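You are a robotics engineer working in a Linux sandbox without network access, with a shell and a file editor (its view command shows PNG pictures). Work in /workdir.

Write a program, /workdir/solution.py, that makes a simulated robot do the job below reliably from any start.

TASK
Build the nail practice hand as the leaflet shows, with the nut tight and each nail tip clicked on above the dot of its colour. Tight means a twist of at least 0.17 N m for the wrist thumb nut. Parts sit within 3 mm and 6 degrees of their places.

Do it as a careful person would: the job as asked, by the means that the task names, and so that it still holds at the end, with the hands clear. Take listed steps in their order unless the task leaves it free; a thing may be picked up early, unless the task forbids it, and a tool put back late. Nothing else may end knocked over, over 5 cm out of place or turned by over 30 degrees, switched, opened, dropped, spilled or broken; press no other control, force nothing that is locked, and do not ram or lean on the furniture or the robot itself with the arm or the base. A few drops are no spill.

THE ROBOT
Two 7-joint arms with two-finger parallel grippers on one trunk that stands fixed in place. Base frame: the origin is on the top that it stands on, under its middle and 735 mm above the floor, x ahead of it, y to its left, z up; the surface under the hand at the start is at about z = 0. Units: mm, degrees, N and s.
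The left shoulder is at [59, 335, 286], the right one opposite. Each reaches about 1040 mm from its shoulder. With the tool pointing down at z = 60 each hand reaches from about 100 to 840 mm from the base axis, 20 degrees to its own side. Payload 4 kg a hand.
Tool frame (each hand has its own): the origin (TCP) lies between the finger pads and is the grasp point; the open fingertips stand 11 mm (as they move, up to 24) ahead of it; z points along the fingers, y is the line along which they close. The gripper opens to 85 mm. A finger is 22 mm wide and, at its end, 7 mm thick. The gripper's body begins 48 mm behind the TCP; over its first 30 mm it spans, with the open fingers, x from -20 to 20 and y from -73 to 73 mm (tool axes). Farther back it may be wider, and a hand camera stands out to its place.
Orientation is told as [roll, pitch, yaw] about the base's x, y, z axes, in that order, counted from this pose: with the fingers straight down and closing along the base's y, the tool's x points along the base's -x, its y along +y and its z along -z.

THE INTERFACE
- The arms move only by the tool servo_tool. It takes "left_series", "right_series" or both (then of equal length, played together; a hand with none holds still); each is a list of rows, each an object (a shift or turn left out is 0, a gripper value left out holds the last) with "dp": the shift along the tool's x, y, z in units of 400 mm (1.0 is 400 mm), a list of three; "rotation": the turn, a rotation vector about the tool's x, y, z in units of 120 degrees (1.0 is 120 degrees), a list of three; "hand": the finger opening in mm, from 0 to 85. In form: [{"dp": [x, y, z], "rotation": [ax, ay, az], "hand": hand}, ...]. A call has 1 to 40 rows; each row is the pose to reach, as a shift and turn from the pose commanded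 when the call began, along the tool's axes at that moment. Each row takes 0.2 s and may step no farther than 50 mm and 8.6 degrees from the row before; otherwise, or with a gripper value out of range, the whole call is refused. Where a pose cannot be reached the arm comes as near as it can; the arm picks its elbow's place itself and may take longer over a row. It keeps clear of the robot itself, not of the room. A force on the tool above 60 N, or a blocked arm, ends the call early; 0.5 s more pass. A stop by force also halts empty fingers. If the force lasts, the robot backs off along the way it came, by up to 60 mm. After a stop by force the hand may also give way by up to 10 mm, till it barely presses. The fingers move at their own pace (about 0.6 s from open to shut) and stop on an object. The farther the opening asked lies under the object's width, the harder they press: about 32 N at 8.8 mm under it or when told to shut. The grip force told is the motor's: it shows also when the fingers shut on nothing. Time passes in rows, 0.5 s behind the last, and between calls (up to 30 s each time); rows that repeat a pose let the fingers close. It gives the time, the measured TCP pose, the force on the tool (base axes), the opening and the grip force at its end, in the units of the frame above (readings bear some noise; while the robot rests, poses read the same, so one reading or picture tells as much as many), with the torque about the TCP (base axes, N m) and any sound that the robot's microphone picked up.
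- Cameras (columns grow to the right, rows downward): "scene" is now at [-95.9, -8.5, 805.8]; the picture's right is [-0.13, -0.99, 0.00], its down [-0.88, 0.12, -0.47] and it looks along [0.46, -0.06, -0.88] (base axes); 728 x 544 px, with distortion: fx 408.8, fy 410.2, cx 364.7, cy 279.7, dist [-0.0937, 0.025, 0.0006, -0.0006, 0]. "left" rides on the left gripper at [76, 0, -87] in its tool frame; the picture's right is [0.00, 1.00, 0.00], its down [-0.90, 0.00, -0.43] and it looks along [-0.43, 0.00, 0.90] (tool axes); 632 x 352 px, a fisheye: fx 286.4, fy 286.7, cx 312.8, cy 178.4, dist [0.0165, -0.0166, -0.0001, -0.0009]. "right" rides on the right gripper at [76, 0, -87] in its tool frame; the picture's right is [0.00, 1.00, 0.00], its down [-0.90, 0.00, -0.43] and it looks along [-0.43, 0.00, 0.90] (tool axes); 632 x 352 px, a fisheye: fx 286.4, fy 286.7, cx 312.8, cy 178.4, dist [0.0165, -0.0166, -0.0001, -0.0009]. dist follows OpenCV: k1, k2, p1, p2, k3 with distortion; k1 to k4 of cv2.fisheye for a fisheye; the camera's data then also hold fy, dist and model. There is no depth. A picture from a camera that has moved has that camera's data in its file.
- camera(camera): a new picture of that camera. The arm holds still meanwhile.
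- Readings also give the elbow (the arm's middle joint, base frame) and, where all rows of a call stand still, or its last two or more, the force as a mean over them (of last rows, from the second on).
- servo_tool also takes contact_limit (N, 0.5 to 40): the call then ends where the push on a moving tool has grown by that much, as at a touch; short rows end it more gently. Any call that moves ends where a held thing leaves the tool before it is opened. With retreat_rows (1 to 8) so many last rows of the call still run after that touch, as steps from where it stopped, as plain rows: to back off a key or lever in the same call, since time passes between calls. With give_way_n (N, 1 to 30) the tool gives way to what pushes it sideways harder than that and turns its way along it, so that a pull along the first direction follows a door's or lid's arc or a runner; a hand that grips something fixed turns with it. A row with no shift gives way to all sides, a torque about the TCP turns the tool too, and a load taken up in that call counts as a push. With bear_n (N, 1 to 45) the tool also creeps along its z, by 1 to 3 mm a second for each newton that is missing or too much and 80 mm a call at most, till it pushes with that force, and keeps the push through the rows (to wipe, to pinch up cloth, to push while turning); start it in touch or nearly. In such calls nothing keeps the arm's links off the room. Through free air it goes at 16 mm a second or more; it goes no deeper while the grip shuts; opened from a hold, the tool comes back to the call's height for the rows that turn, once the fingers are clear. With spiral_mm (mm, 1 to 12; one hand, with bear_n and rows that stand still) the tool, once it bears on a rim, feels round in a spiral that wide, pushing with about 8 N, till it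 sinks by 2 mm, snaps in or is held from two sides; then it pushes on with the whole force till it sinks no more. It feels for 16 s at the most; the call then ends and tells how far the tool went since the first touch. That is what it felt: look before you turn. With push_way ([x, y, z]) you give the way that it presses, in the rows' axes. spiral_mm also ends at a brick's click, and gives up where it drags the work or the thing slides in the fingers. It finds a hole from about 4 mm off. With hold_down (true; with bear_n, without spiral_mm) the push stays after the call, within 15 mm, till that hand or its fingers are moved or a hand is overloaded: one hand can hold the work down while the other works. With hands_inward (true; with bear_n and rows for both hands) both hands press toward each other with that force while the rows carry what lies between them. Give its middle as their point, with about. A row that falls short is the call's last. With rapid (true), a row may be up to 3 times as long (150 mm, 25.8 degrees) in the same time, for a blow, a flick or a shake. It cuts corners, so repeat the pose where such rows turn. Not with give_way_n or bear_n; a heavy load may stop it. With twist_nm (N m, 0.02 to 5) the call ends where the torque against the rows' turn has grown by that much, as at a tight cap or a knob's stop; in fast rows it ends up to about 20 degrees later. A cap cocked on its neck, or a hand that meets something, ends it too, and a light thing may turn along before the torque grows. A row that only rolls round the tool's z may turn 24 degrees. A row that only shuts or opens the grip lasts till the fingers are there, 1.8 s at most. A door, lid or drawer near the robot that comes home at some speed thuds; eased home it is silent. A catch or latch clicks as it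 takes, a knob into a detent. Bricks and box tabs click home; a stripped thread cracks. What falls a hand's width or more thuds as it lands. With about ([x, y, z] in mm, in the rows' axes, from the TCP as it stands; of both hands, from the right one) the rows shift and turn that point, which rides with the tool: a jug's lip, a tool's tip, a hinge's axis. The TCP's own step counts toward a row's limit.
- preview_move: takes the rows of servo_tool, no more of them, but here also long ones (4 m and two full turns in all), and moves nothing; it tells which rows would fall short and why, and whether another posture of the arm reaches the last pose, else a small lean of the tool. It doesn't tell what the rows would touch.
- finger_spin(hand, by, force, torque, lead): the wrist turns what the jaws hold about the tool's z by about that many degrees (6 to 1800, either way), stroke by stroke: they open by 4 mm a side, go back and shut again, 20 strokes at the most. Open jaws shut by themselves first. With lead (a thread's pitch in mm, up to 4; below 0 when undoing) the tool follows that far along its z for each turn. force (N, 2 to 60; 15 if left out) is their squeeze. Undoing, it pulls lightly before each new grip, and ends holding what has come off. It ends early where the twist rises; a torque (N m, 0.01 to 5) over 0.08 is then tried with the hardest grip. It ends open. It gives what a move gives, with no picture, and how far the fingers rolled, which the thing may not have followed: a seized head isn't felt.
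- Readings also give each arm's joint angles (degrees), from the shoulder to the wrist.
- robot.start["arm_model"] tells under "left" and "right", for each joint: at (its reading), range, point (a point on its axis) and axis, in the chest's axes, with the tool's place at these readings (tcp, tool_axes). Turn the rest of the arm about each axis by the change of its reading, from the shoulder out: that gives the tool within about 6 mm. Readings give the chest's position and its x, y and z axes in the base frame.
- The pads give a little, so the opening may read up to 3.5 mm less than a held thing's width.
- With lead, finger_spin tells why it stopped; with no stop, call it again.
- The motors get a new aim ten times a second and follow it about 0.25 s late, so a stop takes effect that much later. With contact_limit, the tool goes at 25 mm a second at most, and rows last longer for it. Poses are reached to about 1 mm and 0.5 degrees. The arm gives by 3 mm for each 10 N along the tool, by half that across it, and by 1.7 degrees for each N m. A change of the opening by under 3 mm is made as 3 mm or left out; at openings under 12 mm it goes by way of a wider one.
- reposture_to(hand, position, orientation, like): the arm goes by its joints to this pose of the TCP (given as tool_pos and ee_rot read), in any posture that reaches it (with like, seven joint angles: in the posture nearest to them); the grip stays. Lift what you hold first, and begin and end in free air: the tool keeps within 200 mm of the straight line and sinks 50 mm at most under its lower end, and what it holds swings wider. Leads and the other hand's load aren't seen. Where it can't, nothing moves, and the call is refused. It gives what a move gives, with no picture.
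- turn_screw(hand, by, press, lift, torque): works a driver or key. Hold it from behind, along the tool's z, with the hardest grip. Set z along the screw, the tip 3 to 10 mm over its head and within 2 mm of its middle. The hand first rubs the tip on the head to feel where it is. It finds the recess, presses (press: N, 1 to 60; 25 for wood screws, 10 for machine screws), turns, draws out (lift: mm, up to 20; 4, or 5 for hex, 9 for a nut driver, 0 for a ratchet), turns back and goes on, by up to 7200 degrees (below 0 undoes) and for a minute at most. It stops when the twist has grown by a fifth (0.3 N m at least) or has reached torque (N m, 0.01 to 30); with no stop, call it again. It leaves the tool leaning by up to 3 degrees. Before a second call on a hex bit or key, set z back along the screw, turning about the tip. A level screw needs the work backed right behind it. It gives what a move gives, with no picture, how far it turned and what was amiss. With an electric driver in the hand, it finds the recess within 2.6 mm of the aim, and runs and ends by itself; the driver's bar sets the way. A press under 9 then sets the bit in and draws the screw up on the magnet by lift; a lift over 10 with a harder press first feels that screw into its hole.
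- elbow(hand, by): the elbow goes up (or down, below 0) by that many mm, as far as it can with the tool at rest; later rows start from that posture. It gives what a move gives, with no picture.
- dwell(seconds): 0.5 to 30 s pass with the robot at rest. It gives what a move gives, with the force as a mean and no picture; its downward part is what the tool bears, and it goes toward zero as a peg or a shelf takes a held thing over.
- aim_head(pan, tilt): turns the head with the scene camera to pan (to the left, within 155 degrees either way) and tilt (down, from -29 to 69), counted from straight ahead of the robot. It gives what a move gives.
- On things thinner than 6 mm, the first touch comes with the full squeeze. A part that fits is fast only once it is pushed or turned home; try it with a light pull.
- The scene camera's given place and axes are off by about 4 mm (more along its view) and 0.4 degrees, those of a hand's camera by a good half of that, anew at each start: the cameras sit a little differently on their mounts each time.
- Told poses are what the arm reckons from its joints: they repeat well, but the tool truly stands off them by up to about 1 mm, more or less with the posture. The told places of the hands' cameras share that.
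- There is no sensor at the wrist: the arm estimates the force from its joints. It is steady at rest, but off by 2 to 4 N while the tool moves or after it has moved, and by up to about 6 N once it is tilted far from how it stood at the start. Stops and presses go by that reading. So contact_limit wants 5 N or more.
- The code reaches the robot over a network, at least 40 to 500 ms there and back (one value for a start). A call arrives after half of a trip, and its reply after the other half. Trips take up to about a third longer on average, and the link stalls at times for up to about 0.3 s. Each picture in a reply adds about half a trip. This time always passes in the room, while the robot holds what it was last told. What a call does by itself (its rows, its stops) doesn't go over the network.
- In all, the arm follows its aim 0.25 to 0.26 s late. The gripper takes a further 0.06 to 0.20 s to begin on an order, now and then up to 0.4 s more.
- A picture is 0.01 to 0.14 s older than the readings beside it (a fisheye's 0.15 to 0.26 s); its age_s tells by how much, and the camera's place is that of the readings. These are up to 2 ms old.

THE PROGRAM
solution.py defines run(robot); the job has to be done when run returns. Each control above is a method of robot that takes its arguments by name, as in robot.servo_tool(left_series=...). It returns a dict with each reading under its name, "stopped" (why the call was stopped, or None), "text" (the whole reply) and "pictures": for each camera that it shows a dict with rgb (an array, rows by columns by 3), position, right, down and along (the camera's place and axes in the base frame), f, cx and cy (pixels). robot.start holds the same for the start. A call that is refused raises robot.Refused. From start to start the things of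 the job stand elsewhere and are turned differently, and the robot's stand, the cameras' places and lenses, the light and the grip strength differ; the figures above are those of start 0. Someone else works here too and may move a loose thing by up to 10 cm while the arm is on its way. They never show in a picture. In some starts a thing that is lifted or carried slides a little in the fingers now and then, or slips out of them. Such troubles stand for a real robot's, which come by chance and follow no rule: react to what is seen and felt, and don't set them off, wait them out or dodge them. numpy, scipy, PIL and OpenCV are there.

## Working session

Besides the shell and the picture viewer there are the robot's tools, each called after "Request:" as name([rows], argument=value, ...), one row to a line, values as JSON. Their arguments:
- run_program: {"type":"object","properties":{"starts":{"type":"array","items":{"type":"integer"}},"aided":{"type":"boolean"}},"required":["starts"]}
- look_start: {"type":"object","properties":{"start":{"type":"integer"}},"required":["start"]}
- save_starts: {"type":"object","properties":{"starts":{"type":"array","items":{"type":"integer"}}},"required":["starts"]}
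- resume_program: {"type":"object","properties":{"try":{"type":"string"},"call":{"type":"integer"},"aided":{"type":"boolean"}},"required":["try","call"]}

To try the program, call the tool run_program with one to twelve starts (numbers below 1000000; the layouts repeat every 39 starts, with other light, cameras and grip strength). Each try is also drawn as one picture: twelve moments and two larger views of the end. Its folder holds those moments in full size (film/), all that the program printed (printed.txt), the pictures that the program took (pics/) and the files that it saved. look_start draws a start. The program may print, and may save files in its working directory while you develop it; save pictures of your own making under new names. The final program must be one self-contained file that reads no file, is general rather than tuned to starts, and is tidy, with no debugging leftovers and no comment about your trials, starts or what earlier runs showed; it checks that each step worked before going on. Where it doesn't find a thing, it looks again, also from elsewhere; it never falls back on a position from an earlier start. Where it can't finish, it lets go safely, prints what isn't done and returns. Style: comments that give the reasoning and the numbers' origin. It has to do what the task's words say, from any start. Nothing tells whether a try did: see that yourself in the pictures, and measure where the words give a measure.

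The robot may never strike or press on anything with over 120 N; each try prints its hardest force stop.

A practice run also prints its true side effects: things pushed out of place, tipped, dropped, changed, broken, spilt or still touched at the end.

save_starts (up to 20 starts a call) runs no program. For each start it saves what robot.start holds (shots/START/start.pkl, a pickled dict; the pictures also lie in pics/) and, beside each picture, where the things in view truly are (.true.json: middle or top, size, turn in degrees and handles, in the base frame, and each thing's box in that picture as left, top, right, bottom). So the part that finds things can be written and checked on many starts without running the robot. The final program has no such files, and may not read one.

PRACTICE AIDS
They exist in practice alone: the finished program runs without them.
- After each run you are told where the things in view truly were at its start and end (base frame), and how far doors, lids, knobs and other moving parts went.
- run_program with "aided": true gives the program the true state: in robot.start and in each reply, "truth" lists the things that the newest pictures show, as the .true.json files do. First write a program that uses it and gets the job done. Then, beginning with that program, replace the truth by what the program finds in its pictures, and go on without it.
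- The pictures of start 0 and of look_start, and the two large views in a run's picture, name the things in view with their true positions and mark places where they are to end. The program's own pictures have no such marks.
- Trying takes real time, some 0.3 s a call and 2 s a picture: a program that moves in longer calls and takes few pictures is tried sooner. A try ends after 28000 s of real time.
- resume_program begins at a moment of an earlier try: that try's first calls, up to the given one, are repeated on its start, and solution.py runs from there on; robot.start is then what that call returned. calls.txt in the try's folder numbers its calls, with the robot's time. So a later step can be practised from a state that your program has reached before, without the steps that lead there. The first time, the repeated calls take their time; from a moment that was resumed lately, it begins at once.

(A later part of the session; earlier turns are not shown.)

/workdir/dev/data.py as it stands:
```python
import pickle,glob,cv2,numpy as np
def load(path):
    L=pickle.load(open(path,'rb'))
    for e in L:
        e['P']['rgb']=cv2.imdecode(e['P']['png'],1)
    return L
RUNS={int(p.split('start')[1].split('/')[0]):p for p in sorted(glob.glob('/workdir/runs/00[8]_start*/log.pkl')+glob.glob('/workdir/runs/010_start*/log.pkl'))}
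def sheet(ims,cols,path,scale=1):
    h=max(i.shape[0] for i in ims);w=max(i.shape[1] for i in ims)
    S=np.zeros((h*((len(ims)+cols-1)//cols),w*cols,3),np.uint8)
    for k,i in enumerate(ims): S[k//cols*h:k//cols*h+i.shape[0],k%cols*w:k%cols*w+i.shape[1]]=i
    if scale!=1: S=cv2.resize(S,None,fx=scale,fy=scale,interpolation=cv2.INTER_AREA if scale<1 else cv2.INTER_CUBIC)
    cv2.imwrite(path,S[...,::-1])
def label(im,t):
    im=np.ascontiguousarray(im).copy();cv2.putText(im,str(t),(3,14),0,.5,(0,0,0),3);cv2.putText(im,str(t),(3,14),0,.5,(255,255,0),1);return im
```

```bash
cd /workdir && cat src/60_grips.py src/65_plan.py
```

```text
# --------------------------------------------------------------------------
# Ways to hold the parts: pinched, pressed from above to slide them, or clamped between both hands
# --------------------------------------------------------------------------
@dataclass(eq=False)
class Hold:
    arm: Arm
    tool: Pose  # in the part's frame
    width: float  # between the jaws
    cost: float
    mounts: bool = True  # else it is good only for setting the part down elsewhere


@dataclass
class Pinch:
    spot: tuple  # between the jaws, in the part's frame
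    across: float  # direction in which the jaws close
    width: float
    low: float  # the jaws touch from this height over the part's underside ...
    high: float  # ... up to this one
    lean: float  # the most that the tool may lean
    cost: float = 0.0

    def tool(self, heading, lean):
        """The tool in the part's frame, with the touching piece of the pads centred on the spot."""
        tool = tool_pose((0, 0, 0), self.across + heading, lean)
        pad = tool.out([(x, 0, fingertip_reach(self.width) - z) for x in range(-11, 12, 2) for z in range(0, 30, 2)])
        rise = self.low - pad[:, 2].min()
        middle = pad[pad[:, 2] + rise <= self.high].mean(0)
        return tool.shifted((self.spot[0] - middle[0], self.spot[1] - middle[1], rise))


def waist_of(kind):
    """Where a finger is highest and has room for the jaws: between the palm and the cradle."""
    return 0.0, ring_of(kind)[1] - 0.45 * FINGER_SIZES[kind][0]


# The higher pinches clear a tray's rim. The back has none: it is wider than the jaws open,
# and they squeeze it out where it tapers.
PINCHES = {
    "palm": [Pinch((-10.4, -16.0), 0, 75.5, LEDGE + 2, BLOCK_TOP, 30)],  # the block, in front of the thumb's peg
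    "back": [],
    "nut": [Pinch((0, 0), across, 24.5, low, 14.0, 60, low - 3) for across in range(0, 180, 30) for low in (3.0, 6.5)],
    **{kind: [Pinch(waist_of(kind), 0, width, 3.0, 13.0, 40), Pinch(waist_of(kind), 0, width, 6.5, 13.0, 20, 4)]
       for kind, (_, width) in FINGER_SIZES.items()},
    **{kind: [Pinch((0, 1.0), 0, 14.3, 0.7, 5.0, 40)] for kind in TIPS},
}
# Spot on the top, opening of the jaws (wide apart they also turn the part), most lean.
PRESSES = {
    "palm": ((-8, 14, BLOCK_TOP), 56.0, 60), "back": ((0, -3, BACK_TOP), 70.0, 60), "nut": ((0, 0, 14.0), 0.0, 60),
    **{kind: ((*waist_of(kind), 16.0), 0.0, 40) for kind in FINGER_SIZES},
    **{kind: ((0, 0, 8.0), 0.0, 40) for kind in TIPS},
}
# Direction, and offset from the middle, of the lines along which the back has opposite sides within 10 degrees.
CLAMP_LINES = [(0, 0), (170, 0), (160, 0), (110, -3), (100, 0), (90, 3), (80, 6), (70, 8), (60, 12)]
CLAMP_OPENING, CLAMP_PLAY = 16.0, 7.0
# (lean toward the back, roll along its edge): with more, a jaw's corner would ride over the 12 mm edge.
CLAMP_SLANTS = [(lean, side * roll) for lean, rolls in ((0, (8, 14, 20)), (5, (14,)), (10, (8,)), (15, (4,)))
                for roll in rolls for side in (1, -1)] + [(0, 0), (10, 0), (20, 0)]
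LEANS = (0, 10, -10, 20, -20, 30, -30, 40, 50, 58)


def pinches(cell, kind):
    """The nut is spun about the tool's own axis, and a tip pushed straight home: a leaning hold won't mount them."""
    most = 0 if kind == "nut" else 20 if kind in TIPS else 90
    return [Hold(arm, pinch.tool(heading, lean), pinch.width, pinch.cost + abs(lean) / 5, abs(lean) <= most)
            for pinch in PINCHES[kind] for heading in (90, -90) for lean in LEANS if abs(lean) <= pinch.lean
            for arm in cell.arms]


def turning_pinches(cell, part):
    """Holds on an overturned finger or tip, leaning as far as the gripper's bulk allows."""
    pinch, ways = replace(PINCHES[part.kind][0], high=points_of(part.kind)[:, 2].max()), [(90, 65), (-90, 65)]
    if abs(part.roll) < 135:  # on its side it is taken by the very end, so that it can fall clear of the lower jaw
        spot = 3 * -np.sign(part.roll), FINGER_SIZES[part.kind][0] / 2
        pinch, ways = replace(pinch, spot=spot, width=RING_TOP), [(-90, 45), (-90, 65)]
    return [Hold(arm, pinch.tool(*way), pinch.width, 0.0) for way in ways for arm in cell.arms]


def presses(cell, kind):
    spot, opening, most = PRESSES[kind]
    holds = []
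    for heading, lean in itertools.product(range(0, 360, 15), [lean for lean in LEANS if abs(lean) <= most]):
        tool = tool_pose((0, 0, 0), heading, lean)
        jaws = tool.out(jaw_points(opening))
        touch = jaws[jaws[:, 2] < jaws[:, 2].min() + 0.1].mean(0)
        holds += [Hold(arm, tool.shifted(spot - touch), opening, abs(lean) / 5) for arm in cell.arms]
    return holds


def clamps(arm, direction, offset):
    """Holds on one edge of the back: both jaws of a hand touch it with their sides, like a V block."""
    sides, out = ConvexHull(HAND_OUTLINE).equations, toward(direction)
    ahead = sides[sides[:, :2] @ out[:2] > 1e-6]
    starts = [(0, -3, 0) + (offset + way * (CLAMP_OPENING + JAW_THICK) / 2) * toward(direction + 90) for way in (-1, 1)]
    ends = np.array([p - out * np.max((ahead[:, :2] @ p[:2] + ahead[:, 2]) / (ahead[:, :2] @ out[:2])) for p in starts])
    normal, holds = bearing(ends[1] - ends[0]) - 90, []
    for (lean, roll), camera_in in itertools.product(CLAMP_SLANTS, (True, False)):
        tool = tool_pose((0, 0, 0), normal + 180, lean) if camera_in else tool_pose((0, 0, 0), normal, -lean)
        tool = tool.nudged(np.r_[0, 0, 0, roll * toward(normal)])
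        jaws = tool.out(jaw_points(CLAMP_OPENING))
        touch = tool.out((-JAW_WIDTH / 2 * (-1) ** camera_in, 0, fingertip_reach(CLAMP_OPENING)))
        shift = (ends.mean(0) - touch) * (1, 1, 0) + (1.0 - jaws[:, 2].min()) * UP
        holds.append(Hold(arm, tool.shifted(shift), CLAMP_OPENING, lean / 10 + abs(roll) / 4, camera_in))
    return holds


def jaw_gap(cell, part, tool, width, play):
    """Between other things and the jaws, from `play` wider than their hold to closed on it."""
    points = tool.out(np.vstack([jaw_points(min(width + play, WIDE_OPEN)), jaw_points(width)]))
    balls, below = gripper_balls(width)[2:], np.vstack([circle(0, 0, -0.8, 0.6, 6), -UP])
    body = (tool.out(balls[:, :3])[:, None] + balls[:, 3:, None] * below).reshape(-1, 3)
    # The body comes down among the parts only where the tool leans far; its balls are some 3 mm too large.
    return cell.gap(np.vstack([points, body[body[:, 2] < 30] + 3 * UP]), but=part)


def usable(cell, part, pose, holds, play=6.0, margin=1.0):
    """The holds that an arm can take or leave with the part at this pose, easiest first."""
    found = []
    for hold in holds:
        tool, opening = pose * hold.tool, min(hold.width + 2 * play, WIDE_OPEN)
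        cost = hold.arm.discomfort(tool, opening)
        if np.isfinite(cost):
            cost = max(cost, hold.arm.discomfort(tool.raised(45), opening))
        if np.isfinite(cost) and jaw_gap(cell, part, tool, hold.width, play) > margin:
            found.append(replace(hold, cost=hold.cost + cost))
    return sorted(found, key=lambda hold: hold.cost)


# --------------------------------------------------------------------------
# Planning: how a part gets to its seat, and where it has to lie first if it can't go straight there
# --------------------------------------------------------------------------
CARRY_HEIGHT = STUD_TOP + 8  # of a part's underside over the rest
SPARE = 4.0  # more margin asked of a place that a part is moved to, since it won't get there exactly


@dataclass
class Move:
    how: str  # "mount", "carry", "turn" or "slide"
    part: Part
    holds: list
    goal: Pose = None


def effort(start, goal):
    """Of moving a part about, in the units of an arm's discomfort."""
    return np.linalg.norm(goal.p - start.p) / 30 + abs(wrap(goal.yaw - start.yaw)) / 20


def cheapest(start, poses, cost_of, enough=12):
    """The best of the `enough` nearest poses that have a finite cost, or None."""
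    costs = ((effort(start, pose) + cost_of(pose), pose) for pose in sorted(poses, key=lambda p: effort(start, p)))
    found = itertools.islice((pair for pair in costs if np.isfinite(pair[0])), enough)
    return min(found, key=lambda pair: pair[0], default=(np.inf, None))[1]


def carry_poses(start, seat):
    """Of the back, from where it lies to over its seat."""
    lifted, over = (pose.raised(CARRY_HEIGHT - pose.p[2]) for pose in (start, seat))
    return [lifted] + between(lifted, over, 40.0)


def clamp_pairs(cell, part, seat):
    """(lead, mate) for all the ways that both hands fit round the back on its seat. The lead's camera is over it."""
    balls, pairs = gripper_balls(CLAMP_OPENING), []
    for (direction, offset), arms in itertools.product(CLAMP_LINES, (cell.arms, cell.arms[::-1])):
        ends = clamps(arms[0], direction, offset), clamps(arms[1], direction + 180, -offset)
        ends = [[(hold, np.c_[hold.tool.out(balls[:, :3]), balls[:, 3]])
                 for hold in usable(cell, part, seat.raised(6), holds, play=0)] for holds in ends]
        pairs += [(a, b) if a.mounts else (b, a) for (a, a_balls), (b, b_balls) in itertools.product(*ends)
                  if (a.mounts or b.mounts) and balls_gap(a_balls, b_balls) > 8]
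    return pairs


def both_reach(pose, lead, mate):
    tool = pose * mate.tool
    if np.isinf(mate.arm.discomfort(tool, mate.width)):
        return False
    beside = mate.arm.bulk(tool, best_posture(mate.arm.side, tool)[2], mate.width)
    return np.isfinite(lead.arm.discomfort(pose * lead.tool, lead.width, beside=beside))


class Errand:
    """The ways to bring one loose part to its seat (a pose in the rest's frame)."""

    def __init__(self, cell, part, seat):
        self.cell, self.part, self.seat, self.outline = cell, part, cell.rest * seat, footprint(part.kind)
        self.pinches = pinches(cell, part.kind)
        self.mounting = usable(cell, part, self.seat, [hold for hold in self.pinches if hold.mounts], margin=0.3)
        if part.overturned:  # then it has to be turned over first, and not to reach its seat
            self.mounting = turning_pinches(cell, part)
        self.pairs = clamp_pairs(cell, part, self.seat) if part.kind == "back" else []
        self.wrists = np.array([[wrist_of(hold.tool) for hold in pair] for pair in self.pairs])
        self.shoulders = np.array([[shoulder_of(hold.arm.side) for hold in pair] for pair in self.pairs])
        self.pair_costs = np.array([lead.cost + mate.cost for lead, mate in self.pairs])

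    def next_move(self, margin):
        """What to do next, with the jaws `margin` clear of other things; None if there is no way."""
        holds = self.direct(self.part.pose, margin)[1]
        if holds and self.part.overturned:
            return Move("turn", self.part, holds)
        if holds and (self.pairs or not self.part.askew):  # askew, its place between the jaws would be too uncertain
            return Move("mount", self.part, holds)
        return self.stopover(margin) or self.slide(margin + SPARE) or self.slide(margin + 1)

    def direct(self, pose, margin):
        """(cost, holds) for taking the part from this pose straight to its seat."""
        if self.pairs:
            return self.two_handed(pose, margin)
        holds = usable(self.cell, self.part, pose, self.mounting, margin=margin)[:1]
        return (holds[0].cost if holds else np.inf), holds

    def two_handed(self, pose, margin):
        spans = np.linalg.norm(pose.out(self.wrists) - self.shoulders, axis=-1).max(1)
        costs = np.where(spans < FARTHEST - 2 * margin, self.pair_costs + np.maximum(spans - 680, 0) / 6, np.inf)
        fits = functools.cache(lambda hold: usable(self.cell, self.part, pose, [hold], 0, margin + 3))
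        ready = (k for k in np.argsort(costs)[:np.isfinite(costs).sum()] if all(map(fits, self.pairs[k])))
        for k in itertools.islice(ready, 40):
            if all(both_reach(step, *self.pairs[k]) for step in [pose, self.seat] + carry_poses(pose, self.seat)):
                return costs[k], list(self.pairs[k])
        return np.inf, []

    def room(self, pose):
        return self.cell.gap(pose.out(self.outline), but=self.part)

    def stopover(self, margin, away_from=None):
        """Set the part down in a tray so that it can go straight on from there."""
        cell, part = self.cell, self.part
        holds = usable(cell, part, part.pose, self.pinches, margin=margin)[:8]

        def holds_at(pose):
            return usable(cell, part, pose, holds, play=12, margin=margin + SPARE)

        def cost_of(pose):
            found = self.room(pose) > 6 and holds_at(pose)
            return found[0].cost + self.direct(pose, margin + SPARE)[0] if found else np.inf

        spots = [tray.pose * flat(x, y, TRAY_FLOOR, yaw) for tray in cell.trays
                 for x in range(-90, 91, 30) for y in range(-75, 76, 30) for yaw in range(0, 360, 30)]
        spots = [spot for spot in spots if away_from is None or np.linalg.norm(spot.p - away_from) > 280]
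        goal = holds and cheapest(part.pose, spots, cost_of, enough=40)
        return Move("carry", part, holds_at(goal)[:1], goal) if goal else None

    def slide(self, margin):
        """Slide the part in a straight line toward the nearest pose that it can be taken from."""
        cell, part, start, large = self.cell, self.part, self.part.pose, self.part.kind in LARGE
        least = min(self.room(start) - 0.5, 3.0)

        def cost_of(pose):
            if cell.ground(pose.p) != cell.ground(start.p) or self.room(pose) < 3:
                return np.inf
            if large:
                cost = self.direct(pose, margin)[0]
            else:  # a stopover can follow
                cost = min((hold.cost for hold in usable(cell, part, pose, self.pinches, 10, margin)), default=np.inf)
            free = np.isfinite(cost) and all(self.room(step) > least for step in between(start, pose, 8.0, 6.0))
            return cost if free else np.inf

        # A small part isn't turned by the pads. Mostly it needs a short way, but out of a gap a long one.
        shifts = range(-208, 209, 13) if large else [k * (5 + abs(k) / 2) for k in range(-14, 15)]
        turns = range(-150, 151, 15) if large else [0]
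        goal = cheapest(start, [start.nudged(np.r_[turn_z(start.yaw) @ (x, y, 0), 0, 0, turn])
                                for x in shifts for y in shifts for turn in turns if x or y or turn], cost_of)
        if goal is None:
            return None
        # No one press may reach all the way; then take the one that gets farthest.
        holds, move = usable(cell, part, start, presses(cell, part.kind), play=0, margin=0.5), None
        steps = between(start, goal, 10.0, 5.0)
        for step in steps:
            holds = [replace(hold, cost=hold.cost + cost / len(steps)) for hold in holds
                     if np.isfinite(cost := hold.arm.discomfort(step * hold.tool, hold.width))]
            if holds:
                move = Move("slide", part, [min(holds, key=lambda hold: hold.cost)], step)
        return move
```

```bash
cd /workdir && cat src/70_skills.py
```

```text
# --------------------------------------------------------------------------
# Handling the loose parts
# --------------------------------------------------------------------------
HOVER = 40.0  # over a hold: the pads clear the parts, and the camera still sees them large


def measure_lying(cell, part, pictures):
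    """Measure a loose part from close by; what turns out to be something else is struck off the list."""
    guess = levelled(part.pose, cell.ground(part.pose.p))
    pictures = cell.masked(pictures, guess.p, part)
    found = fit_lying(pictures, part.kind, guess)
    if part.kind in TIPS and part.either_way:
        turned = fit_lying(pictures, part.kind, levelled(found.pose, guess.p[2]) * HALF_TURN)
        print(f"  ways {merit(found):.3f} {merit(turned):.3f}")  # DEV
        found = turned if merit(turned) > merit(found) + 0.02 else found
    print("  located", part.kind, show(found.pose), f"{found.match:.2f} {found.seen:.2f} {found.scatter:.2f}", tru(part.kind, part.pose.p))  # DEV
    if found.match < least_match(part.kind, 0) - 0.15:
        cell.forget(part, mirage=True)
        raise Outdated(f"the {part.kind} is not where it was")
    part.pose = flat(*found.pose.p, guess.yaw if part.kind == "nut" else found.pose.yaw)  # the nut is round
    part.score = found.match
    clear = [picture for picture in pictures if picture.shows(part.pose.out(footprint(part.kind))).all()]
    if part.kind in TIPS and clear:
        gaps = colour_gaps(tip_colour(clear[0], part.pose))
        likeliest = min((kind for kind in TIPS if kind in cell.wanted()), key=gaps.get)
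        print("  colour", {k: round(float(v), 1) for k, v in gaps.items() if v < 2})  # DEV
        if gaps[likeliest] < gaps[part.kind] - 0.5:
            part.kind = likeliest
            raise Outdated(f"seen from close by, this is the {likeliest}")
    lying = levelled(part.pose, guess.p[2])
    if part.overturned:
        part.pose = lying
    elif part.kind in cell.astray and shows_socket(clear, part.kind, lying):
        part.pose, part.roll = lying, 180
        raise Outdated(f"the {part.kind} lies on its dome")


def measure_askew(cell, part, pictures):
    guess = rolled(part.pose, part.roll) if part.kind in FINGER_SIZES else part.pose
    lean = 0.05 if part.kind in TIPS else 2.0
    found = fit(pictures, SHAPES[part.kind], guess, [3, 3, 2, lean, lean, 4], reach=4)
    print("  askew", part.kind, guess.step_to(found.pose), f"{found.match:.2f} {found.seen:.2f}", tru(part.kind, part.pose.p))  # DEV
    if found.match < LEAST_ASKEW - 0.1:
        cell.forget(part, mirage=True)
        raise Outdated(f"the {part.kind} is not where it was")
    part.lie_askew(found.pose)


def locate(cell, part, hold, opening):
    """Measure a loose part and what lies round it, and end hovering over the hold."""
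    planned = part.pose
    pictures = cell.two_views(hold.arm, (planned * hold.tool).raised(HOVER), planned.out(points_of(part.kind)), opening)
    take_stock(cell, pictures[0], but=part)
    (measure_askew if part.askew else measure_lying)(cell, part, pictures)
    if differ(planned, part.pose, 4, 8):
        raise Outdated(f"the {part.kind} lies otherwise than planned for")


def lower(arm, goal, limit=8.0):
    """Go down to the goal till something is met. Gives the height left to go."""
    if arm.aim.p[2] - goal.p[2] > 22:
        arm.line(goal.raised(16), contact_limit=limit + 6, step=20.0)
    if arm.pose.p[2] - goal.p[2] < 22:
        arm.line(goal, step=4.0, rest=1, contact_limit=limit)
    return arm.pose.p[2] - goal.p[2]


def withdraw(arm, height=HOVER):
    arm.line(arm.pose.raised(height), rest=1, step=15.0)


def roomy_opening(cell, part, pose, hold):
    """As wide as the things round the part allow."""
    play = next((play for play in (14, 10) if jaw_gap(cell, part, pose * hold.tool, hold.width, play) > 1.5), 6)
    return min(hold.width + play, WIDE_OPEN)


def grasp(cell, part, hold):
    """Close the jaws on a loose part, measure how it sits between them, and lift it."""
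    arm = hold.arm
    arm.follow([arm.aim] * 3, opening=max(hold.width - 15, 0), pressing=True)  # 9 mm under it gives the full grip
    if abs(arm.opening - hold.width) > 2.5:
        cell.forget(part, mirage=True)
        raise Trouble(f"the jaws closed to {arm.opening} mm on the {part.kind}")
    if not part.overturned:  # closing shifts and turns the part only toward the middle between the jaws
        found = cell.measure([cell.photo(arm)], part, part.pose, [0.5, 2, 0.05, 0.05, 0.05, 4], 3, axes=turn_z(arm.pose.yaw))
        print("  gripped", arm.opening, arm.reading("gripper_force"), part.pose.step_to(found.pose), f"{found.match:.2f}")  # DEV
        part.pose = found.pose
    cell.forget(part)
    arm.held, arm.grip, part.pose = part, arm.opening, arm.pose.inverse() * part.pose
    arm.line(arm.aim.raised(HOVER), step=12.0)


def pick(cell, part, hold):
    """Take a part from where it lies."""
    arm = hold.arm
    locate(cell, part, hold, roomy_opening(cell, part, part.pose, hold))
    if not usable(cell, part, part.pose, [hold], margin=0.2):
        raise Outdated(f"there is no room for the jaws beside the {part.kind}")
    arm.set_jaws(roomy_opening(cell, part, part.pose, hold))
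    tool = part.pose * hold.tool
    if lower(arm, tool) > 1.5:
        raise Trouble(f"the jaws don't get down beside the {part.kind}")
    print("  at grip", tool.step_to(arm.pose), arm.force)  # DEV
    if part.kind in TIPS:  # pictures tell its height to a millimetre only, a touch on the ground to a third of that
        arm.line(tool.raised(-3.5), step=2.0, rest=1, pressing=True)
        rise = (arm.lowest(arm.pose, arm.opening) - part.pose.p[2]) * UP
        print("  ground", rise[2].round(1), arm.force, round(part.pose.p[2], 1))  # DEV
        part.pose = part.pose.shifted(rise)
        arm.line(tool.shifted(rise), rest=2, pressing=True)
    cell.taken_from = part.pose
    grasp(cell, part, hold)


def in_hand(arm, picture):
    """Measure the held part anew: it may have slid along the pads, or swung between them. Gives the match."""
    part, solids = arm.held, SHAPES[arm.held.kind]
    picture, guess, axes = picture.without(solids), arm.pose * part.pose, turn_z(arm.pose.yaw)
    # A tip shifts by a millimetre or so as it is lifted, and is too small for a picture to tell its height and pitch.
    creep, swing = (2.0, 0.1) if part.kind in TIPS else (0.4, 1.0)
    found = fit([picture], solids, guess, [creep, 0.6, 0.2 * swing, 0.5, swing, 1], reach=2, axes=axes)
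    slid = fit([picture], solids, guess, [5, 1, 2 * swing, 1, 8 * swing, 2], reach=8, axes=axes)
    slid = fit([picture], solids, slid.pose, [2, 1, swing, 1, 4 * swing, 1], reach=2.5, axes=axes)
    for f in (found, slid): d = guess.step_to(f.pose); print("  in hand", d[:3] @ axes, d[3:] @ axes, f"{f.match:.2f} {f.seen:.2f} {f.scatter:.2f}", show(f.pose), tru(part.kind, guess.p))  # DEV
    if slid.match > found.match + 0.12:
        found = slid
    part.pose = arm.pose.inverse() * found.pose
    return found.match


def let_go(arm, play):
    """Take off any push, then open the jaws a little. Gives the part, with its pose in the base frame."""
    part, tool = arm.held, arm.pose
    if np.linalg.norm(arm.aim.p - tool.p) > 2:
        arm.line(tool, rest=1, pressing=True)
    arm.held, part.pose = None, tool * part.pose
    arm.follow([tool] * 3, opening=min(arm.grip + play, WIDE_OPEN), pressing=True)
    return part


def put_down(cell, arm, pose):
    cell.go(arm, pose.raised(HOVER) * arm.held.pose.inverse())
    if not arm.held.overturned:
        in_hand(arm, cell.photo(arm))
    lower(arm, pose.raised(-1.5) * arm.held.pose.inverse(), limit=6.0)
    part = let_go(arm, 8.0)
    part.pose = levelled(part.pose, pose.p[2])
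    cell.loose.append(part)
    withdraw(arm)


def turn_over(cell, arm):
    """Stand the held part on its end in a tray, 25 degrees toward its underside, and let it topple."""
    part = arm.held
    length, held = np.ptp(points_of(part.kind)[:, 1]), rolled(part.pose, part.roll)
    way = -np.sign(held.R[2, 1])  # along the part's y: the end that points away from the gripper goes down
    standing = flat(0, 0, 0).nudged(np.array([0, 0, 0, 65 * way, 0, 0])) * held.inverse()
    standing = standing.raised(TRAY_FLOOR + 3 - arm.lowest(standing, arm.grip))
    landing = footprint(part.kind) + (0, 0.3 * length * way, TRAY_FLOOR)

    def cost_of(spot):
        tool = spot * standing
        if cell.gap(spot.out(landing)) < 9 or jaw_gap(cell, None, tool, arm.grip, length) < 1:
            return np.inf
        return max(arm.discomfort(tool), arm.discomfort(tool.raised(HOVER))) + np.linalg.norm(tool.p - arm.pose.p) / 30

    spot = min((tray.pose * flat(x, y, 0, yaw) for tray in cell.trays
                for x in range(-80, 81, 40) for y in (-60, 0, 60) for yaw in range(0, 360, 30)), key=cost_of)
    if np.isinf(cost_of(spot)):
        raise Trouble(f"there is no room to turn the {part.kind} over")
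    cell.go(arm, (spot * standing).raised(HOVER))
    lower(arm, spot * standing)
    let_go(arm, length)
    cell.last_seen[part.kind] = spot.p
    withdraw(arm)


def push(cell, arm, unloaded, force, most=np.inf):
    """Push straight down till the force is reached, a snap is heard, or the tool has sunk by `most`."""
    snaps, start = cell.snaps, arm.pose
    for _ in range(14):
        load = arm.force - unloaded
        if cell.snaps > snaps or load[2] > force - 2 or start.p[2] - arm.pose.p[2] > most:
            break
        # The arm gives 3.3 N a mm at most. It also bends sideways under load, which would jam a fit if not followed.
        shift = np.r_[0.2 * load[:2], -np.clip((force - load[2]) / 3.3, 1.5, 4)]
        arm.line(arm.aim.shifted(shift), step=1.5, rest=2, pressing=True)
        print("  push", arm.pose.p, arm.force - unloaded, cell.snaps - snaps)  # DEV


def slide(cell, part, hold, goal):
    """Slide a part by pressing on it: the pads hold on it better than it does on the ground."""
    arm = hold.arm
    locate(cell, part, hold, hold.width)
    start, top, goal = part.pose, part.pose * hold.tool, levelled(goal, part.pose.p[2])
    if lower(arm, top.raised(3)) > 2:
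        raise Trouble(f"the jaws meet something over the {part.kind}")
    unloaded = arm.force
    arm.line(top.raised(-3 if part.kind in TIPS else -4), step=2.0, rest=2, pressing=True)  # the arm gives: some 5 N
    path = between(start, goal, 6.0, 2.0)
    if part.kind in LARGE:
        push(cell, arm, unloaded, 12.0)  # so that its own weight adds little to its friction
        if abs(wrap(goal.yaw - start.yaw)) > 0.3 * np.linalg.norm(goal.p - start.p):
            # On the spot the ground resists a turn more than the pads can, but hardly while the part goes in circles.
            path = [pose.shifted(np.clip(cell.gap(pose.out(footprint(part.kind)), but=part) - 2, 0, 7) * toward(45 * k))
                    for k, pose in enumerate(path)]
    print("  pressed", top.step_to(arm.pose), arm.force - unloaded)  # DEV
    pressed = start.inverse() * arm.aim
    rows = [pose * pressed for pose in path + [goal] * 3]
    for k in range(0, len(rows), 40):
        if arm.follow(rows[k:k + 40], pressing=True):
            break
    print("  slid", start.step_to(goal), arm.force - unloaded)  # DEV
    withdraw(arm)
    part.pose = goal
    cell.forget(part)  # it may have lagged behind
    glance(cell, goal.p, 220)
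    print("  now", show(goal), tru(part.kind, goal.p))  # DEV


class Clamp:
    """The back between both hands. `frame` is the pose that they are told to hold it at."""

    def __init__(self, cell, part, holds):
        self.cell, self.part, self.holds, self.frame = cell, part, holds, part.pose
        self.arms = [hold.arm for hold in holds]
        middles = [hold.tool.out((0, 0, fingertip_reach(hold.width))) * (1, 1, 0) for hold in holds]
        inward = (middles[1] - middles[0]) / np.linalg.norm(middles[1] - middles[0])
        self.inward, self.gap = [inward, -inward], CLAMP_PLAY
        self.unloaded = None  # the force readings before the hands close in

    def tools(self, frame, gap):
        return [frame * hold.tool.shifted(-gap * way) for hold, way in zip(self.holds, self.inward)]

    def move(self, frame, gap=None, step=12.0, **options):
        frames = between(self.frame, frame, step, 3.0)
        stages = list(zip(frames, np.linspace(self.gap, self.gap if gap is None else gap, len(frames) + 1)[1:]))
        for k in range(0, len(stages), 30):
            self.frame, self.gap = stages[k:k + 30][-1]
            rows = [self.tools(*stage) for stage in stages[k:k + 30]] + [self.tools(self.frame, self.gap)] * 3
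            series = {f"{arm.side}_series": arm.rows(poses) for arm, poses in zip(self.arms, zip(*rows))}
            stopped = self.cell.call("servo_tool", **series, **options)["stopped"]
            for arm, tool in zip(self.arms, rows[-1]):
                arm.aim = arm.pose if stopped else tool
            if stopped:
                raise Trouble(f"the hands were stopped round the back: {stopped}")
        print("  clamp", show(frame), round(self.gap, 1), *[(arm.aim.step_to(arm.pose), arm.force) for arm in self.arms])  # DEV

    def squeeze(self):
        return np.mean([(unloaded - arm.force) @ (self.frame.R @ way)
                        for arm, unloaded, way in zip(self.arms, self.unloaded, self.inward)])

    def take(self):
        (lead, mate), cell, part = self.arms, self.cell, self.part
        locate(cell, part, self.holds[0], CLAMP_OPENING)
        if not all(usable(cell, part, part.pose, [hold], play=0, margin=2.0) for hold in self.holds):
            raise Outdated("there is no room for the jaws beside the back")
        self.frame = part.pose.raised(HOVER)
        near, far = self.tools(self.frame, self.gap)
        lead.line(near)
        if not mate.travel(self.tools(self.frame.raised(25), 30.0)[1], CLAMP_OPENING):
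            raise Trouble(f"the {mate.side} arm finds no way to the back")
        mate.line(far)
        self.move(part.pose.raised(14))
        self.move(part.pose, step=4.0, contact_limit=10)
        self.unloaded = [arm.force for arm in self.arms]
        for gap in (-3.0, -6.0, -8.0, -10.0):  # the arms give by about half a millimetre a newton
            self.move(self.frame, gap=gap)
            print("  squeeze", round(self.squeeze(), 1))  # DEV
            if self.squeeze() > 13:
                break
        found = cell.measure([cell.photo(lead)], part, part.pose, level_spread(2, height=0.05, turn=3), reach=4)
        print("  clamped", part.pose.step_to(found.pose), f"{found.match:.2f} {found.seen:.2f}")  # DEV
        if self.squeeze() < 6 or found.match < 0.45:
            self.open()
            raise Trouble("the hands get no hold of the back")
        cell.forget(part)
        lead.held, lead.grip, part.pose = part, 0.0, lead.pose.inverse() * found.pose

    def carry(self, goal):
        """To over the goal, by way of the carrying height."""
        path = carry_poses(self.frame, goal)
        self.move(path[0])
        self.sight()
        self.move(path[-1])

    def sight(self):
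        """(true pose of the back, picture)."""
        lead, solids = self.arms[0], SHAPES["back"]
        picture, guess = self.cell.photo(lead), lead.pose * self.part.pose
        found = fit([picture.without(solids)], solids, guess, [2, 2, 2, 2, 2, 2], reach=5)
        print("  back", guess.step_to(found.pose), f"{found.match:.2f} {found.seen:.2f} squeeze {self.squeeze():.0f}", show(found.pose), tru("back", found.pose.p))  # DEV
        if found.match < 0.4 or found.pose.tilt > 12:
            raise Trouble("the back has slipped between the hands")
        self.part.pose = lead.pose.inverse() * found.pose
        return found.pose, picture

    def put_back(self, place):
        path = carry_poses(self.frame, place)
        try:
            for pose in (path[0], path[-1], place.raised(3)):
                self.move(pose)
        finally:
            self.open()

    def open(self):
        self.arms[0].held = None
        self.move(self.frame, gap=CLAMP_PLAY)
        self.move(self.frame.raised(50))
```

```bash
cd /workdir && cat src/75_mount.py
```

```text
# --------------------------------------------------------------------------
# Putting the parts on
# --------------------------------------------------------------------------
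NUT_LEAD_IN = 6.5  # a nut that is only set on the stud stands this much over its seat
PINCH_PUSH, PINCH_SINK = 26.0, 2.0  # a tip clicks within 1 mm; with more it is sliding up between the pads
NUT_TWIST = 0.24  # N m: the 0.17 asked for, and room for the error of the wrist's estimate


def seats_for(tips):
    """All seats in the leaflet's order; `tips` are the kinds of tip from the thumb to the little finger."""
    holes, middle = np.c_[PIN_HOLES[::-1], (0, 0)], np.zeros((1, 3))
    palm = Seat("palm", PALM_ON_REST, None, holes, STUD_TOP - REST_TOP)
    fingers = [Seat(kind, PALM_ON_REST * flat(*peg, LEDGE, direction) * flat(*-ring_of(kind)), palm,
                    np.array([ring_of(kind), tenon_of(kind)]), PEG_TOP - LEDGE) for kind, peg, direction, _ in DIGITS]
    back = Seat("back", PALM_ON_REST.raised(BLOCK_TOP), None, holes, STUD_TOP - REST_TOP - BLOCK_TOP)
    nut = Seat("nut", back.pose * flat(*PIN_HOLES[1], BACK_TOP), back, middle, back.depth - BACK_TOP)
    nails = [Seat(tip, finger.pose * flat(0, tenon_of(finger.kind)[1] - SOCKET, NAIL_BED), finger, middle, 3.0)
             for tip, finger in zip(tips, fingers)]
    # The jaws need room beside a finger, so those that have the least between their neighbours go first.
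    return [palm, *(fingers[k] for k in (4, 1, 0, 3, 2)), back, nut, *nails]


def sight_seat(cell, arm, hover, seat):
    """(true pose of the seat, last picture). The hand ends at `hover`."""
    pictures = cell.two_views(arm, hover, (cell.rest * seat.pose).out(seat.focus))
    rest = cell.confirm_rest(pictures)
    target = rest * seat.pose
    if seat.base:  # on their pins and in their cradles the parts have about a millimetre of play
        base, anchor = rest * seat.base.pose, target.out(seat.focus[0])
        found = cell.measure(pictures, seat.base, base, level_spread(1.5, turn=2.0), reach=4)
        print("  base", seat.base.kind, base.step_to(found.pose), f"{found.match:.2f} {found.seen:.2f}", tru(seat.base.kind, base.p), show(found.pose))  # DEV
        if found.match < 0.35:
            raise Trouble(f"the {seat.base.kind} is not in its place")
        target = target.shifted(found.pose.out(base.into(anchor)) - anchor)
    if seat.kind == "nut":  # it has the least play of all
        stud = fit(pictures, SHAPES["stud"], target, level_spread(1.5, 0.05, 0.05), reach=2.5)
        print("  stud", target.step_to(stud.pose)[:2], f"{stud.match:.2f} {stud.seen:.2f}")  # DEV
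        target = stud.pose if stud.match > 0.5 else target
    return target, pictures[-1]


def aim_at(cell, arm, seat):
    """Hover over the seat, and find the tool pose that puts the held part there."""
    target = cell.rest * seat.pose
    target, picture = sight_seat(cell, arm, levelled(target, CARRY_HEIGHT) * arm.held.pose.inverse(), seat)
    if in_hand(arm, picture) < 0.3:
        raise Trouble(f"the {seat.kind} has shifted in the jaws")
    return target * arm.held.pose.inverse()


def offsets_round(radius):
    """Sideways offsets to try in turn when a part misses its peg."""
    return [np.zeros(3)] + [radius * ring * toward(angle + 45 * ring) for ring in (1, 2) for angle in (0, 180, 90, 270)]


def set_on(cell, arm, seat):
    """Lower the held part onto its pins, peg or stud, and let go."""
    proud = NUT_LEAD_IN + 1 if seat.kind == "nut" else 0.0
    for offset in [np.zeros(3)] + offsets_round(1.1):
        tool = aim_at(cell, arm, seat).shifted(offset)
        arm.line(tool.raised(seat.depth + 4), rest=1)
        free = arm.force  # DEV
        short = lower(arm, tool.raised(proud - 2.5)) - 2.5
        print("  down", round(short, 1), tool.step_to(arm.pose), arm.force - free, arm.reading("ft_torque"))  # DEV
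        if short < (1.8 if seat.kind == "nut" else 4.5):  # a part that misses its pin stays 8 mm or more too high
            let_go(arm, 7.0)
            return withdraw(arm)
        arm.line(arm.aim.raised(seat.depth + 6))
    raise Trouble(f"the {seat.kind} doesn't go on")


def set_on_back(cell, part, holds, seat):
    """Carry the back with both hands, and steer it down over the stud and the guide pin by sight."""
    clamp = Clamp(cell, part, holds)
    hover = carry_poses(part.pose, cell.rest * seat.pose)[-1] * holds[0].tool
    target = sight_seat(cell, holds[0].arm, hover, seat)[0]  # first, for the back will hide the pins
    clamp.take()
    start = clamp.frame

    def steer(height, offset):
        """Gives how much higher the back ends than it should."""
        clamp.move(levelled(target.shifted(offset), height) * clamp.sight()[0].inverse() * clamp.frame, step=3.0)
        return clamp.sight()[0].p[2] - height

    try:
        clamp.carry(target)
        cell.confirm_rest([clamp.sight()[1]])
        for offset in offsets_round(1.3)[:5]:
            steer(CARRY_HEIGHT - 4, offset)
            # The jaws end level with the back's underside, so it drops the last 4 mm onto the palm.
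            if all(steer(height, offset) < 3.5 for height in (STUD_TOP - 7, GUIDE_TOP - 5)):
                return clamp.open()
            clamp.move(clamp.frame.raised(CARRY_HEIGHT - clamp.frame.p[2]), step=6.0)
        raise Trouble("the back doesn't go onto its pins")
    except Trouble:
        clamp.put_back(start)
        raise


def find_tenon(cell, arm, tool, along):
    """Touch the finger here and there till the held tip sinks over the tenon. Gives whether it has.

    Sunk it stands about 0.5 mm over `tool`, and on the tenon's top 1.7 mm more. Differences of height are felt
    much better than heights are seen, so the first touch misses on purpose.
    """
    snaps, heights = cell.snaps, []
    for offset in [3.5 * along, *offsets_round(1.2), 3.5 * along]:
        arm.line(tool.shifted(offset).raised(6), rest=2)
        free = arm.force  # DEV
        arm.line(tool.shifted(offset).raised(min(np.median(heights) - 3.3, -1) if heights else 0), step=2.0, rest=2, pressing=True)
        touched = arm.pose
        heights.append(touched.p[2] - tool.p[2])
        print("  touch", tool.shifted(offset).step_to(arm.pose), arm.force - free, cell.snaps - snaps)  # DEV
        if cell.snaps > snaps or (heights[:-1] and heights[-1] < np.clip(max(heights) - 1.1, 1.1, 2.2)):
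            return True
        arm.line(touched.raised(6 - heights[-1]), rest=1)
        if cell.snaps > snaps:  # it clicked at the last moment, and would take the whole hand along
            arm.line(touched, rest=1, pressing=True)
            return True
    return False


def set_on_tip(cell, arm, seat):
    """Find the tenon with the tip's socket, push the tip home and let go."""
    snaps, tool = cell.snaps, aim_at(cell, arm, seat)
    unloaded = arm.force
    if not find_tenon(cell, arm, tool, (cell.rest * seat.pose).R[:, 1]):
        arm.held.pose, cell.taken_from = arm.held.pose * HALF_TURN, cell.taken_from * HALF_TURN
        arm.held.either_way = False
        raise Trouble(f"the {seat.kind} finds no tenon, and may be the wrong way round")
    if cell.snaps == snaps:
        push(cell, arm, unloaded, PINCH_PUSH, PINCH_SINK)
    let_go(arm, 7.0)
    withdraw(arm)
    seat.fast = cell.snaps > snaps


def bears_tip(picture, kind, pose):
    """A bare finger's end has much the outline of a nail tip, so the colour has to tell."""
    top = tip_colour(picture, pose)
    if kind != "white tip":
        return colour_gaps(top)[kind] < 1.25
    skin = np.median(picture.colours(picture.pixels(pose.out(circle(0, 22, 2, 2.5, 8)))[None])[0], 0)
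    top, skin = ((colour - colour.mean()) / colour.max() for colour in (top, skin))
    return np.linalg.norm(top - skin) > 0.5 * np.linalg.norm(skin)


def sits(cell, seat, pictures):
    """The part's true pose if it is seen at its seat, else None."""
    pose = cell.confirm_rest(pictures) * seat.pose
    heights = (0, NUT_LEAD_IN) if seat.kind == "nut" else (0, 5) if seat.kind == "back" else (0,)
    found = best_of(cell.measure(pictures, seat, pose.raised(height), level_spread(2, 1.5, 3), reach=3) for height in heights)
    if seat.kind in TIPS:  # till it has clicked, it can turn by some 10 degrees on its tenon
        found = cell.measure(pictures, seat, found.pose, level_spread(1.5, 1.0, 10), reach=2.5)
    print("  sits", seat.kind, pose.step_to(found.pose), f"{found.match:.2f} {found.seen:.2f}", tru(seat.kind, found.pose.p), "wanted", show(pose), seat.kind in TIPS and bears_tip(pictures[-1], seat.kind, found.pose))  # DEV
    if found.match < 0.42 or differ(found.pose, pose, *((6, 20) if seat.kind in TIPS else (3, 6))):
        return None
    return found.pose if seat.kind not in TIPS or bears_tip(pictures[-1], seat.kind, found.pose) else None


def approach_seated(cell, seat, holds, opening):
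    """Hover over a part that is on its seat, with the easiest of the holds. Gives (that hold, the part's true pose)."""
    pose = cell.rest * seat.pose
    holds = usable(cell, seat, pose, holds, margin=0.3)
    if not holds:
        raise Trouble(f"no arm gets at the {seat.kind} on the hand")
    hold = holds[0]
    pose = sits(cell, seat, cell.two_views(hold.arm, (pose * hold.tool).raised(HOVER), pose.out(seat.focus), opening))
    if pose is None:
        raise Trouble(f"the {seat.kind} is not on its seat")
    return hold, levelled(pose)


def tighten(cell, seat):
    """Spin the nut down its 6 turns of thread, 1 mm each, till the twist is reached."""
    hold, pose = approach_seated(cell, seat, [hold for hold in pinches(cell, "nut") if hold.mounts], 35.0)
    arm, tool = hold.arm, pose * hold.tool
    if lower(arm, tool) > 1.5:
        raise Trouble("the jaws don't get down beside the nut")
    for _ in range(6):
        reply = arm.command("finger_spin", by=1800, force=20, torque=NUT_TWIST, lead=1.0)
        print("  spin", arm.pose.p, arm.force, tool.p)  # DEV
        if reply["stopped"]:
            break
    arm.set_jaws(max(arm.opening, 32))
    withdraw(arm)
    pose = sits(cell, seat, [cell.photo(arm)])
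    if "torque asked for" not in (reply["stopped"] or "") or pose is None or pose.p[2] > seat.pose.p[2] + 3:
        raise Trouble(f"the nut is not tight: {reply['stopped']}")


def set_on_anew(cell, seat):
    """Take a tip off its finger again, and set it on once more."""
    hold, pose = approach_seated(cell, seat, [hold for hold in pinches(cell, seat.kind) if hold.mounts], 23.0)
    if lower(hold.arm, pose * hold.tool) > 1.5:
        raise Trouble(f"the jaws don't get down beside the {seat.kind}")
    cell.built.remove(seat)
    cell.loose.append(Part(seat.kind, pose, either_way=False))
    grasp(cell, cell.loose[-1], hold)
    set_on_tip(cell, hold.arm, seat)
    cell.built.append(seat)


def press_home(cell, seat):
    """Press a tip that has not clicked in the jaws; a push fit takes 45 N at the most."""
    for tries_left in (2, 1, 0):
        hold, pose = approach_seated(cell, seat, presses(cell, seat.kind), 0.0)
        if not (tries_left and differ(pose, cell.rest * seat.pose, 2.5, 3.5)):
            break
        set_on_anew(cell, seat)  # for it would click on as askew as it sits
        if seat.fast:
            return
    snaps = cell.snaps
    arm, tool = hold.arm, pose * hold.tool
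    lower(arm, tool.raised(4))
    push(cell, arm, arm.force, 46.0)
    arm.line(tool.raised(HOVER), step=10.0, rest=1)
    if cell.snaps == snaps:
        raise Trouble(f"the {seat.kind} doesn't click on")
```

```bash
cd /workdir && cat dev/lib.py | head -60; cat dev/slips.py | head -50; sed -n 680,800p runs/032_start42/printed.txt | grep -E "^(==|--|  rest|Trying|Plann|survey|elbow|REP|STRAY|NO R|DROP|drop|  push)" | cut -c1-170
```

```text
import sys,glob;sys.path.insert(0,'/workdir/dev')
for _f in sorted(glob.glob('/workdir/src/[0-8]*.py')): exec(compile(open(_f).read(),_f,'exec'))
from data import *
import pickle,os
def tpose(t): return flat(t['centre'][0],t['centre'][1],t['foot_top_z'][0],t['yaw'])
def toolpose(e):
    s=e['cam'];r=e['read'];return Pose(r[s+'_tool_pos'],Rotation.from_euler('xyz',r[s+'_ee_rot'],degrees=True).as_matrix()@FINGERS_DOWN)
MOUNT=pickle.load(open('/workdir/tmp/mount.pkl','rb')) if os.path.exists('/workdir/tmp/mount.pkl') else {}
def pic(e,s=None):
    b=[] if e['cam']=='scene' else [(toolpose(e),jaw_solids(e['read'][e['cam']+'_opening']))]
    return Picture(e['P'],MOUNT.get((s,e['cam']),np.zeros(6)),b)
def crop(p,centre,half,zoom,edges=(),pose=None,pts=()):
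    c=p.pixels(np.asarray(centre,float));h=half/p.scale_at(np.asarray(centre,float));z=zoom/(2*h)
    M=np.array([[z,0,zoom/2-z*c[0]],[0,z,zoom/2-z*c[1]]]);im=cv2.warpAffine(p.rgb,M,(zoom,zoom),flags=cv2.INTER_CUBIC).clip(0,255).astype(np.uint8)
    def dot(uv,col):
        for q in (uv*z+M[:,2]).reshape(-1,2): cv2.circle(im,tuple(int(v) for v in q*16),16,col,-1,cv2.LINE_AA,4)
    for e in edges:
        if e.picture is p:
            dot(p.pixels(pose.out(e.points)),(0,0,255));dot(e.found[e.weights>.3],(0,200,0))
    for q in pts: dot(p.pixels(q),(255,0,255))
    return im
def loadlog(run):
    L=pickle.load(open(f'/workdir/runs/{run}/log.pkl','rb'))
    for n,k,r in L:
        for P in (r.get('pictures') or {}).values(): P['rgb']=cv2.imdecode(P['png'],1)
    return L
def logpics(L,mounts=None):
    out=[];read=L[0][2]
    for i,(n,k,r) in enumerate(L):
        if 'left_tool_pos' in r: read=r
        if n=='camera' and 'pictures' in r:
            cam=k['camera'];e={'cam':cam,'read':read,'P':r['pictures'][cam]}
            b=[] if cam=='scene' else [(toolpose(e),jaw_solids(read[cam+'_opening']))]
            out.append((i,cam,Picture(e['P'],(mounts or {}).get(cam,np.zeros(6)),b),r.get('truth'),read))
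    return out
def mounts_of(run):
    out={}
    for l in open(f'/workdir/runs/{run}/printed.txt'):
        if l.startswith('mount '): out[l.split()[1]]=np.array(l[l.index('[')+1:l.index(']')].split(),float)[:6]
    return out
KIND={'palm piece':'palm','hand back piece':'back','wrist thumb nut':'nut','practice thumb':'thumb','practice finger':'finger','practice long finger':'long finger','practice little finger':'little finger',**{c+' nail tip':c+' tip' for c in('red','pink','purple','teal','white')}}


# ---- dev experiment: every part is dropped once early on its way ----
_follow, _dropped = Arm.follow, set()
def _slip_follow(self, poses, opening=None, pressing=False, **options):
    key = self.held and (self.held.kind, len(self.cell.built))
    if key and key[0] in DROP and key not in _dropped and len(poses) > 6 and not pressing and not options and not self.held.overturned:
        rng = np.random.default_rng(int(abs(self.pose.p[0]) * 10))
        if rng.uniform() < 0.75:
            _dropped.add(key)
            k = int(rng.integers(1, len(poses) - 2)); rows = self.rows(poses[:k + 3])
            for r in rows[k:]: r['hand'] = float(min(self.grip + 14, 85))
            self.cell.call('servo_tool', **{self.side + '_series': rows}); self.aim = self.pose
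            kind, self.held = self.held.kind, None
            self.cell.last_seen[kind] = self.pose.p; self.cell.astray.add(kind)
            print('DROP', kind, len(REC.log), self.pose.p)
            raise Trouble(f"the {kind} has slipped out of the jaws")
    return _follow(self, poses, opening, pressing, **options)
Arm.follow = _slip_follow
  push [551.3 -25.   62.6] [-1.5 -0.4  7.3] 0
  push [551.1 -25.4  61.3] [-3.1 -2.7 13.2] 1
  rest [545.8  59.2   0.2] yaw 1.3 tilt 0.0 0.89 0.57 T[546, 59] z0 yaw 1 tilt 0
== purple tip 1486
-- mount purple tip [('left', [10.0, 0.0])] None 1486
Planning anew: the purple tip lies otherwise than planned for.
-- mount purple tip [('left', [-168.0, 0.0])] None 1498
DROP purple tip 1513 [262.   15.6  71.5]
Trying again: the purple tip has slipped out of the jaws.
survey 0.94 {'rest': ('[539.6  55.    0. ] yaw -1.0 tilt 0.0', np.float64(0.76)), 'green tray': ('[836.4 -56.9   0. ] yaw 1.6 tilt 0.0', np.float64(0.94)), 'grey tray': (
  rest [540.   58.8  -0.1] yaw -0.9 tilt 0.0 0.73 0.70 T[541, 58] z0 yaw -1 tilt 0
  rest [539.9  58.6  -0. ] yaw -1.1 tilt 0.0 0.92 0.58 T[541, 58] z0 yaw -1 tilt 0
-- carry purple tip [('left', [-123.0, 0.0])] [265.4  13.2   4. ] yaw 119.9 tilt 0.0 1534
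-- turn purple tip [('left', [-150.0, 65.0])] None 1559
elbow left [-12.4  90.2 -71.  102.2  22.8  55.1  95.8]
-- mount purple tip [('left', [139.0, 0.0])] None 1589
elbow left [ 71.5  62.2  64.1  71.1 -54.8  77.5 -91.7]
  rest [530.7  58.8  -0.1] yaw -4.7 tilt 0.0 0.68 0.57 T[531, 58] z0 yaw -5 tilt 0
  push [485.6  -7.2  61.8] [-0.9  0.  10.5] 0
  push [486.   -7.3  60.7] [-2.4  1.2 15.9] 1
  rest [529.7  58.9  -0.2] yaw -5.1 tilt 0.0 0.86 0.42 T[530, 58] z0 yaw -5 tilt 0
== teal tip 1622
-- slide teal tip [('right', [51.0, -30.0])] [98.7 93.3 -0.1] yaw 20.9 tilt 0.0 1622
-- mount teal tip [('right', [111.0, -10.0])] None 1642
DROP teal tip 1653 [409.9 -57.8  96.9]
Trying again: the teal tip has slipped out of the jaws.
survey 0.94 {'rest': ('[522.   55.1   0. ] yaw -7.7 tilt 0.0', np.float64(0.74)), 'green tray': ('[836.3 -56.9   0. ] yaw 1.5 tilt 0.0', np.float64(0.92)), 'grey tray': (
  rest [522.   59.3   0. ] yaw -7.9 tilt 0.0 0.57 0.72 T[523, 59] z0 yaw -8 tilt 0
  rest [522.   58.9  -0.3] yaw -8.1 tilt 0.0 0.88 0.42 T[523, 59] z0 yaw -8 tilt 0
-- mount teal tip [('right', [96.0, 0.0])] None 1675
  rest [518.8  59.5  -0.2] yaw -9.3 tilt 0.0 0.70 0.50 T[519, 59] z0 yaw -9 tilt 0
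  push [439.5  32.5  62.7] [-0.9 -2.5 10.3] 0
  push [439.6  32.6  62.4] [-2.9 -3.5 17.1] 0
  push [439.8  32.8  61.8] [-2.6 -3.1 21.4] 0
  push [439.5  31.9  60.6] [-2.5 -2.  21.5] 1
  rest [517.7  60.9  -0. ] yaw -10.2 tilt 0.0 0.68 0.55 T[518, 59] z0 yaw -10 tilt 0
```

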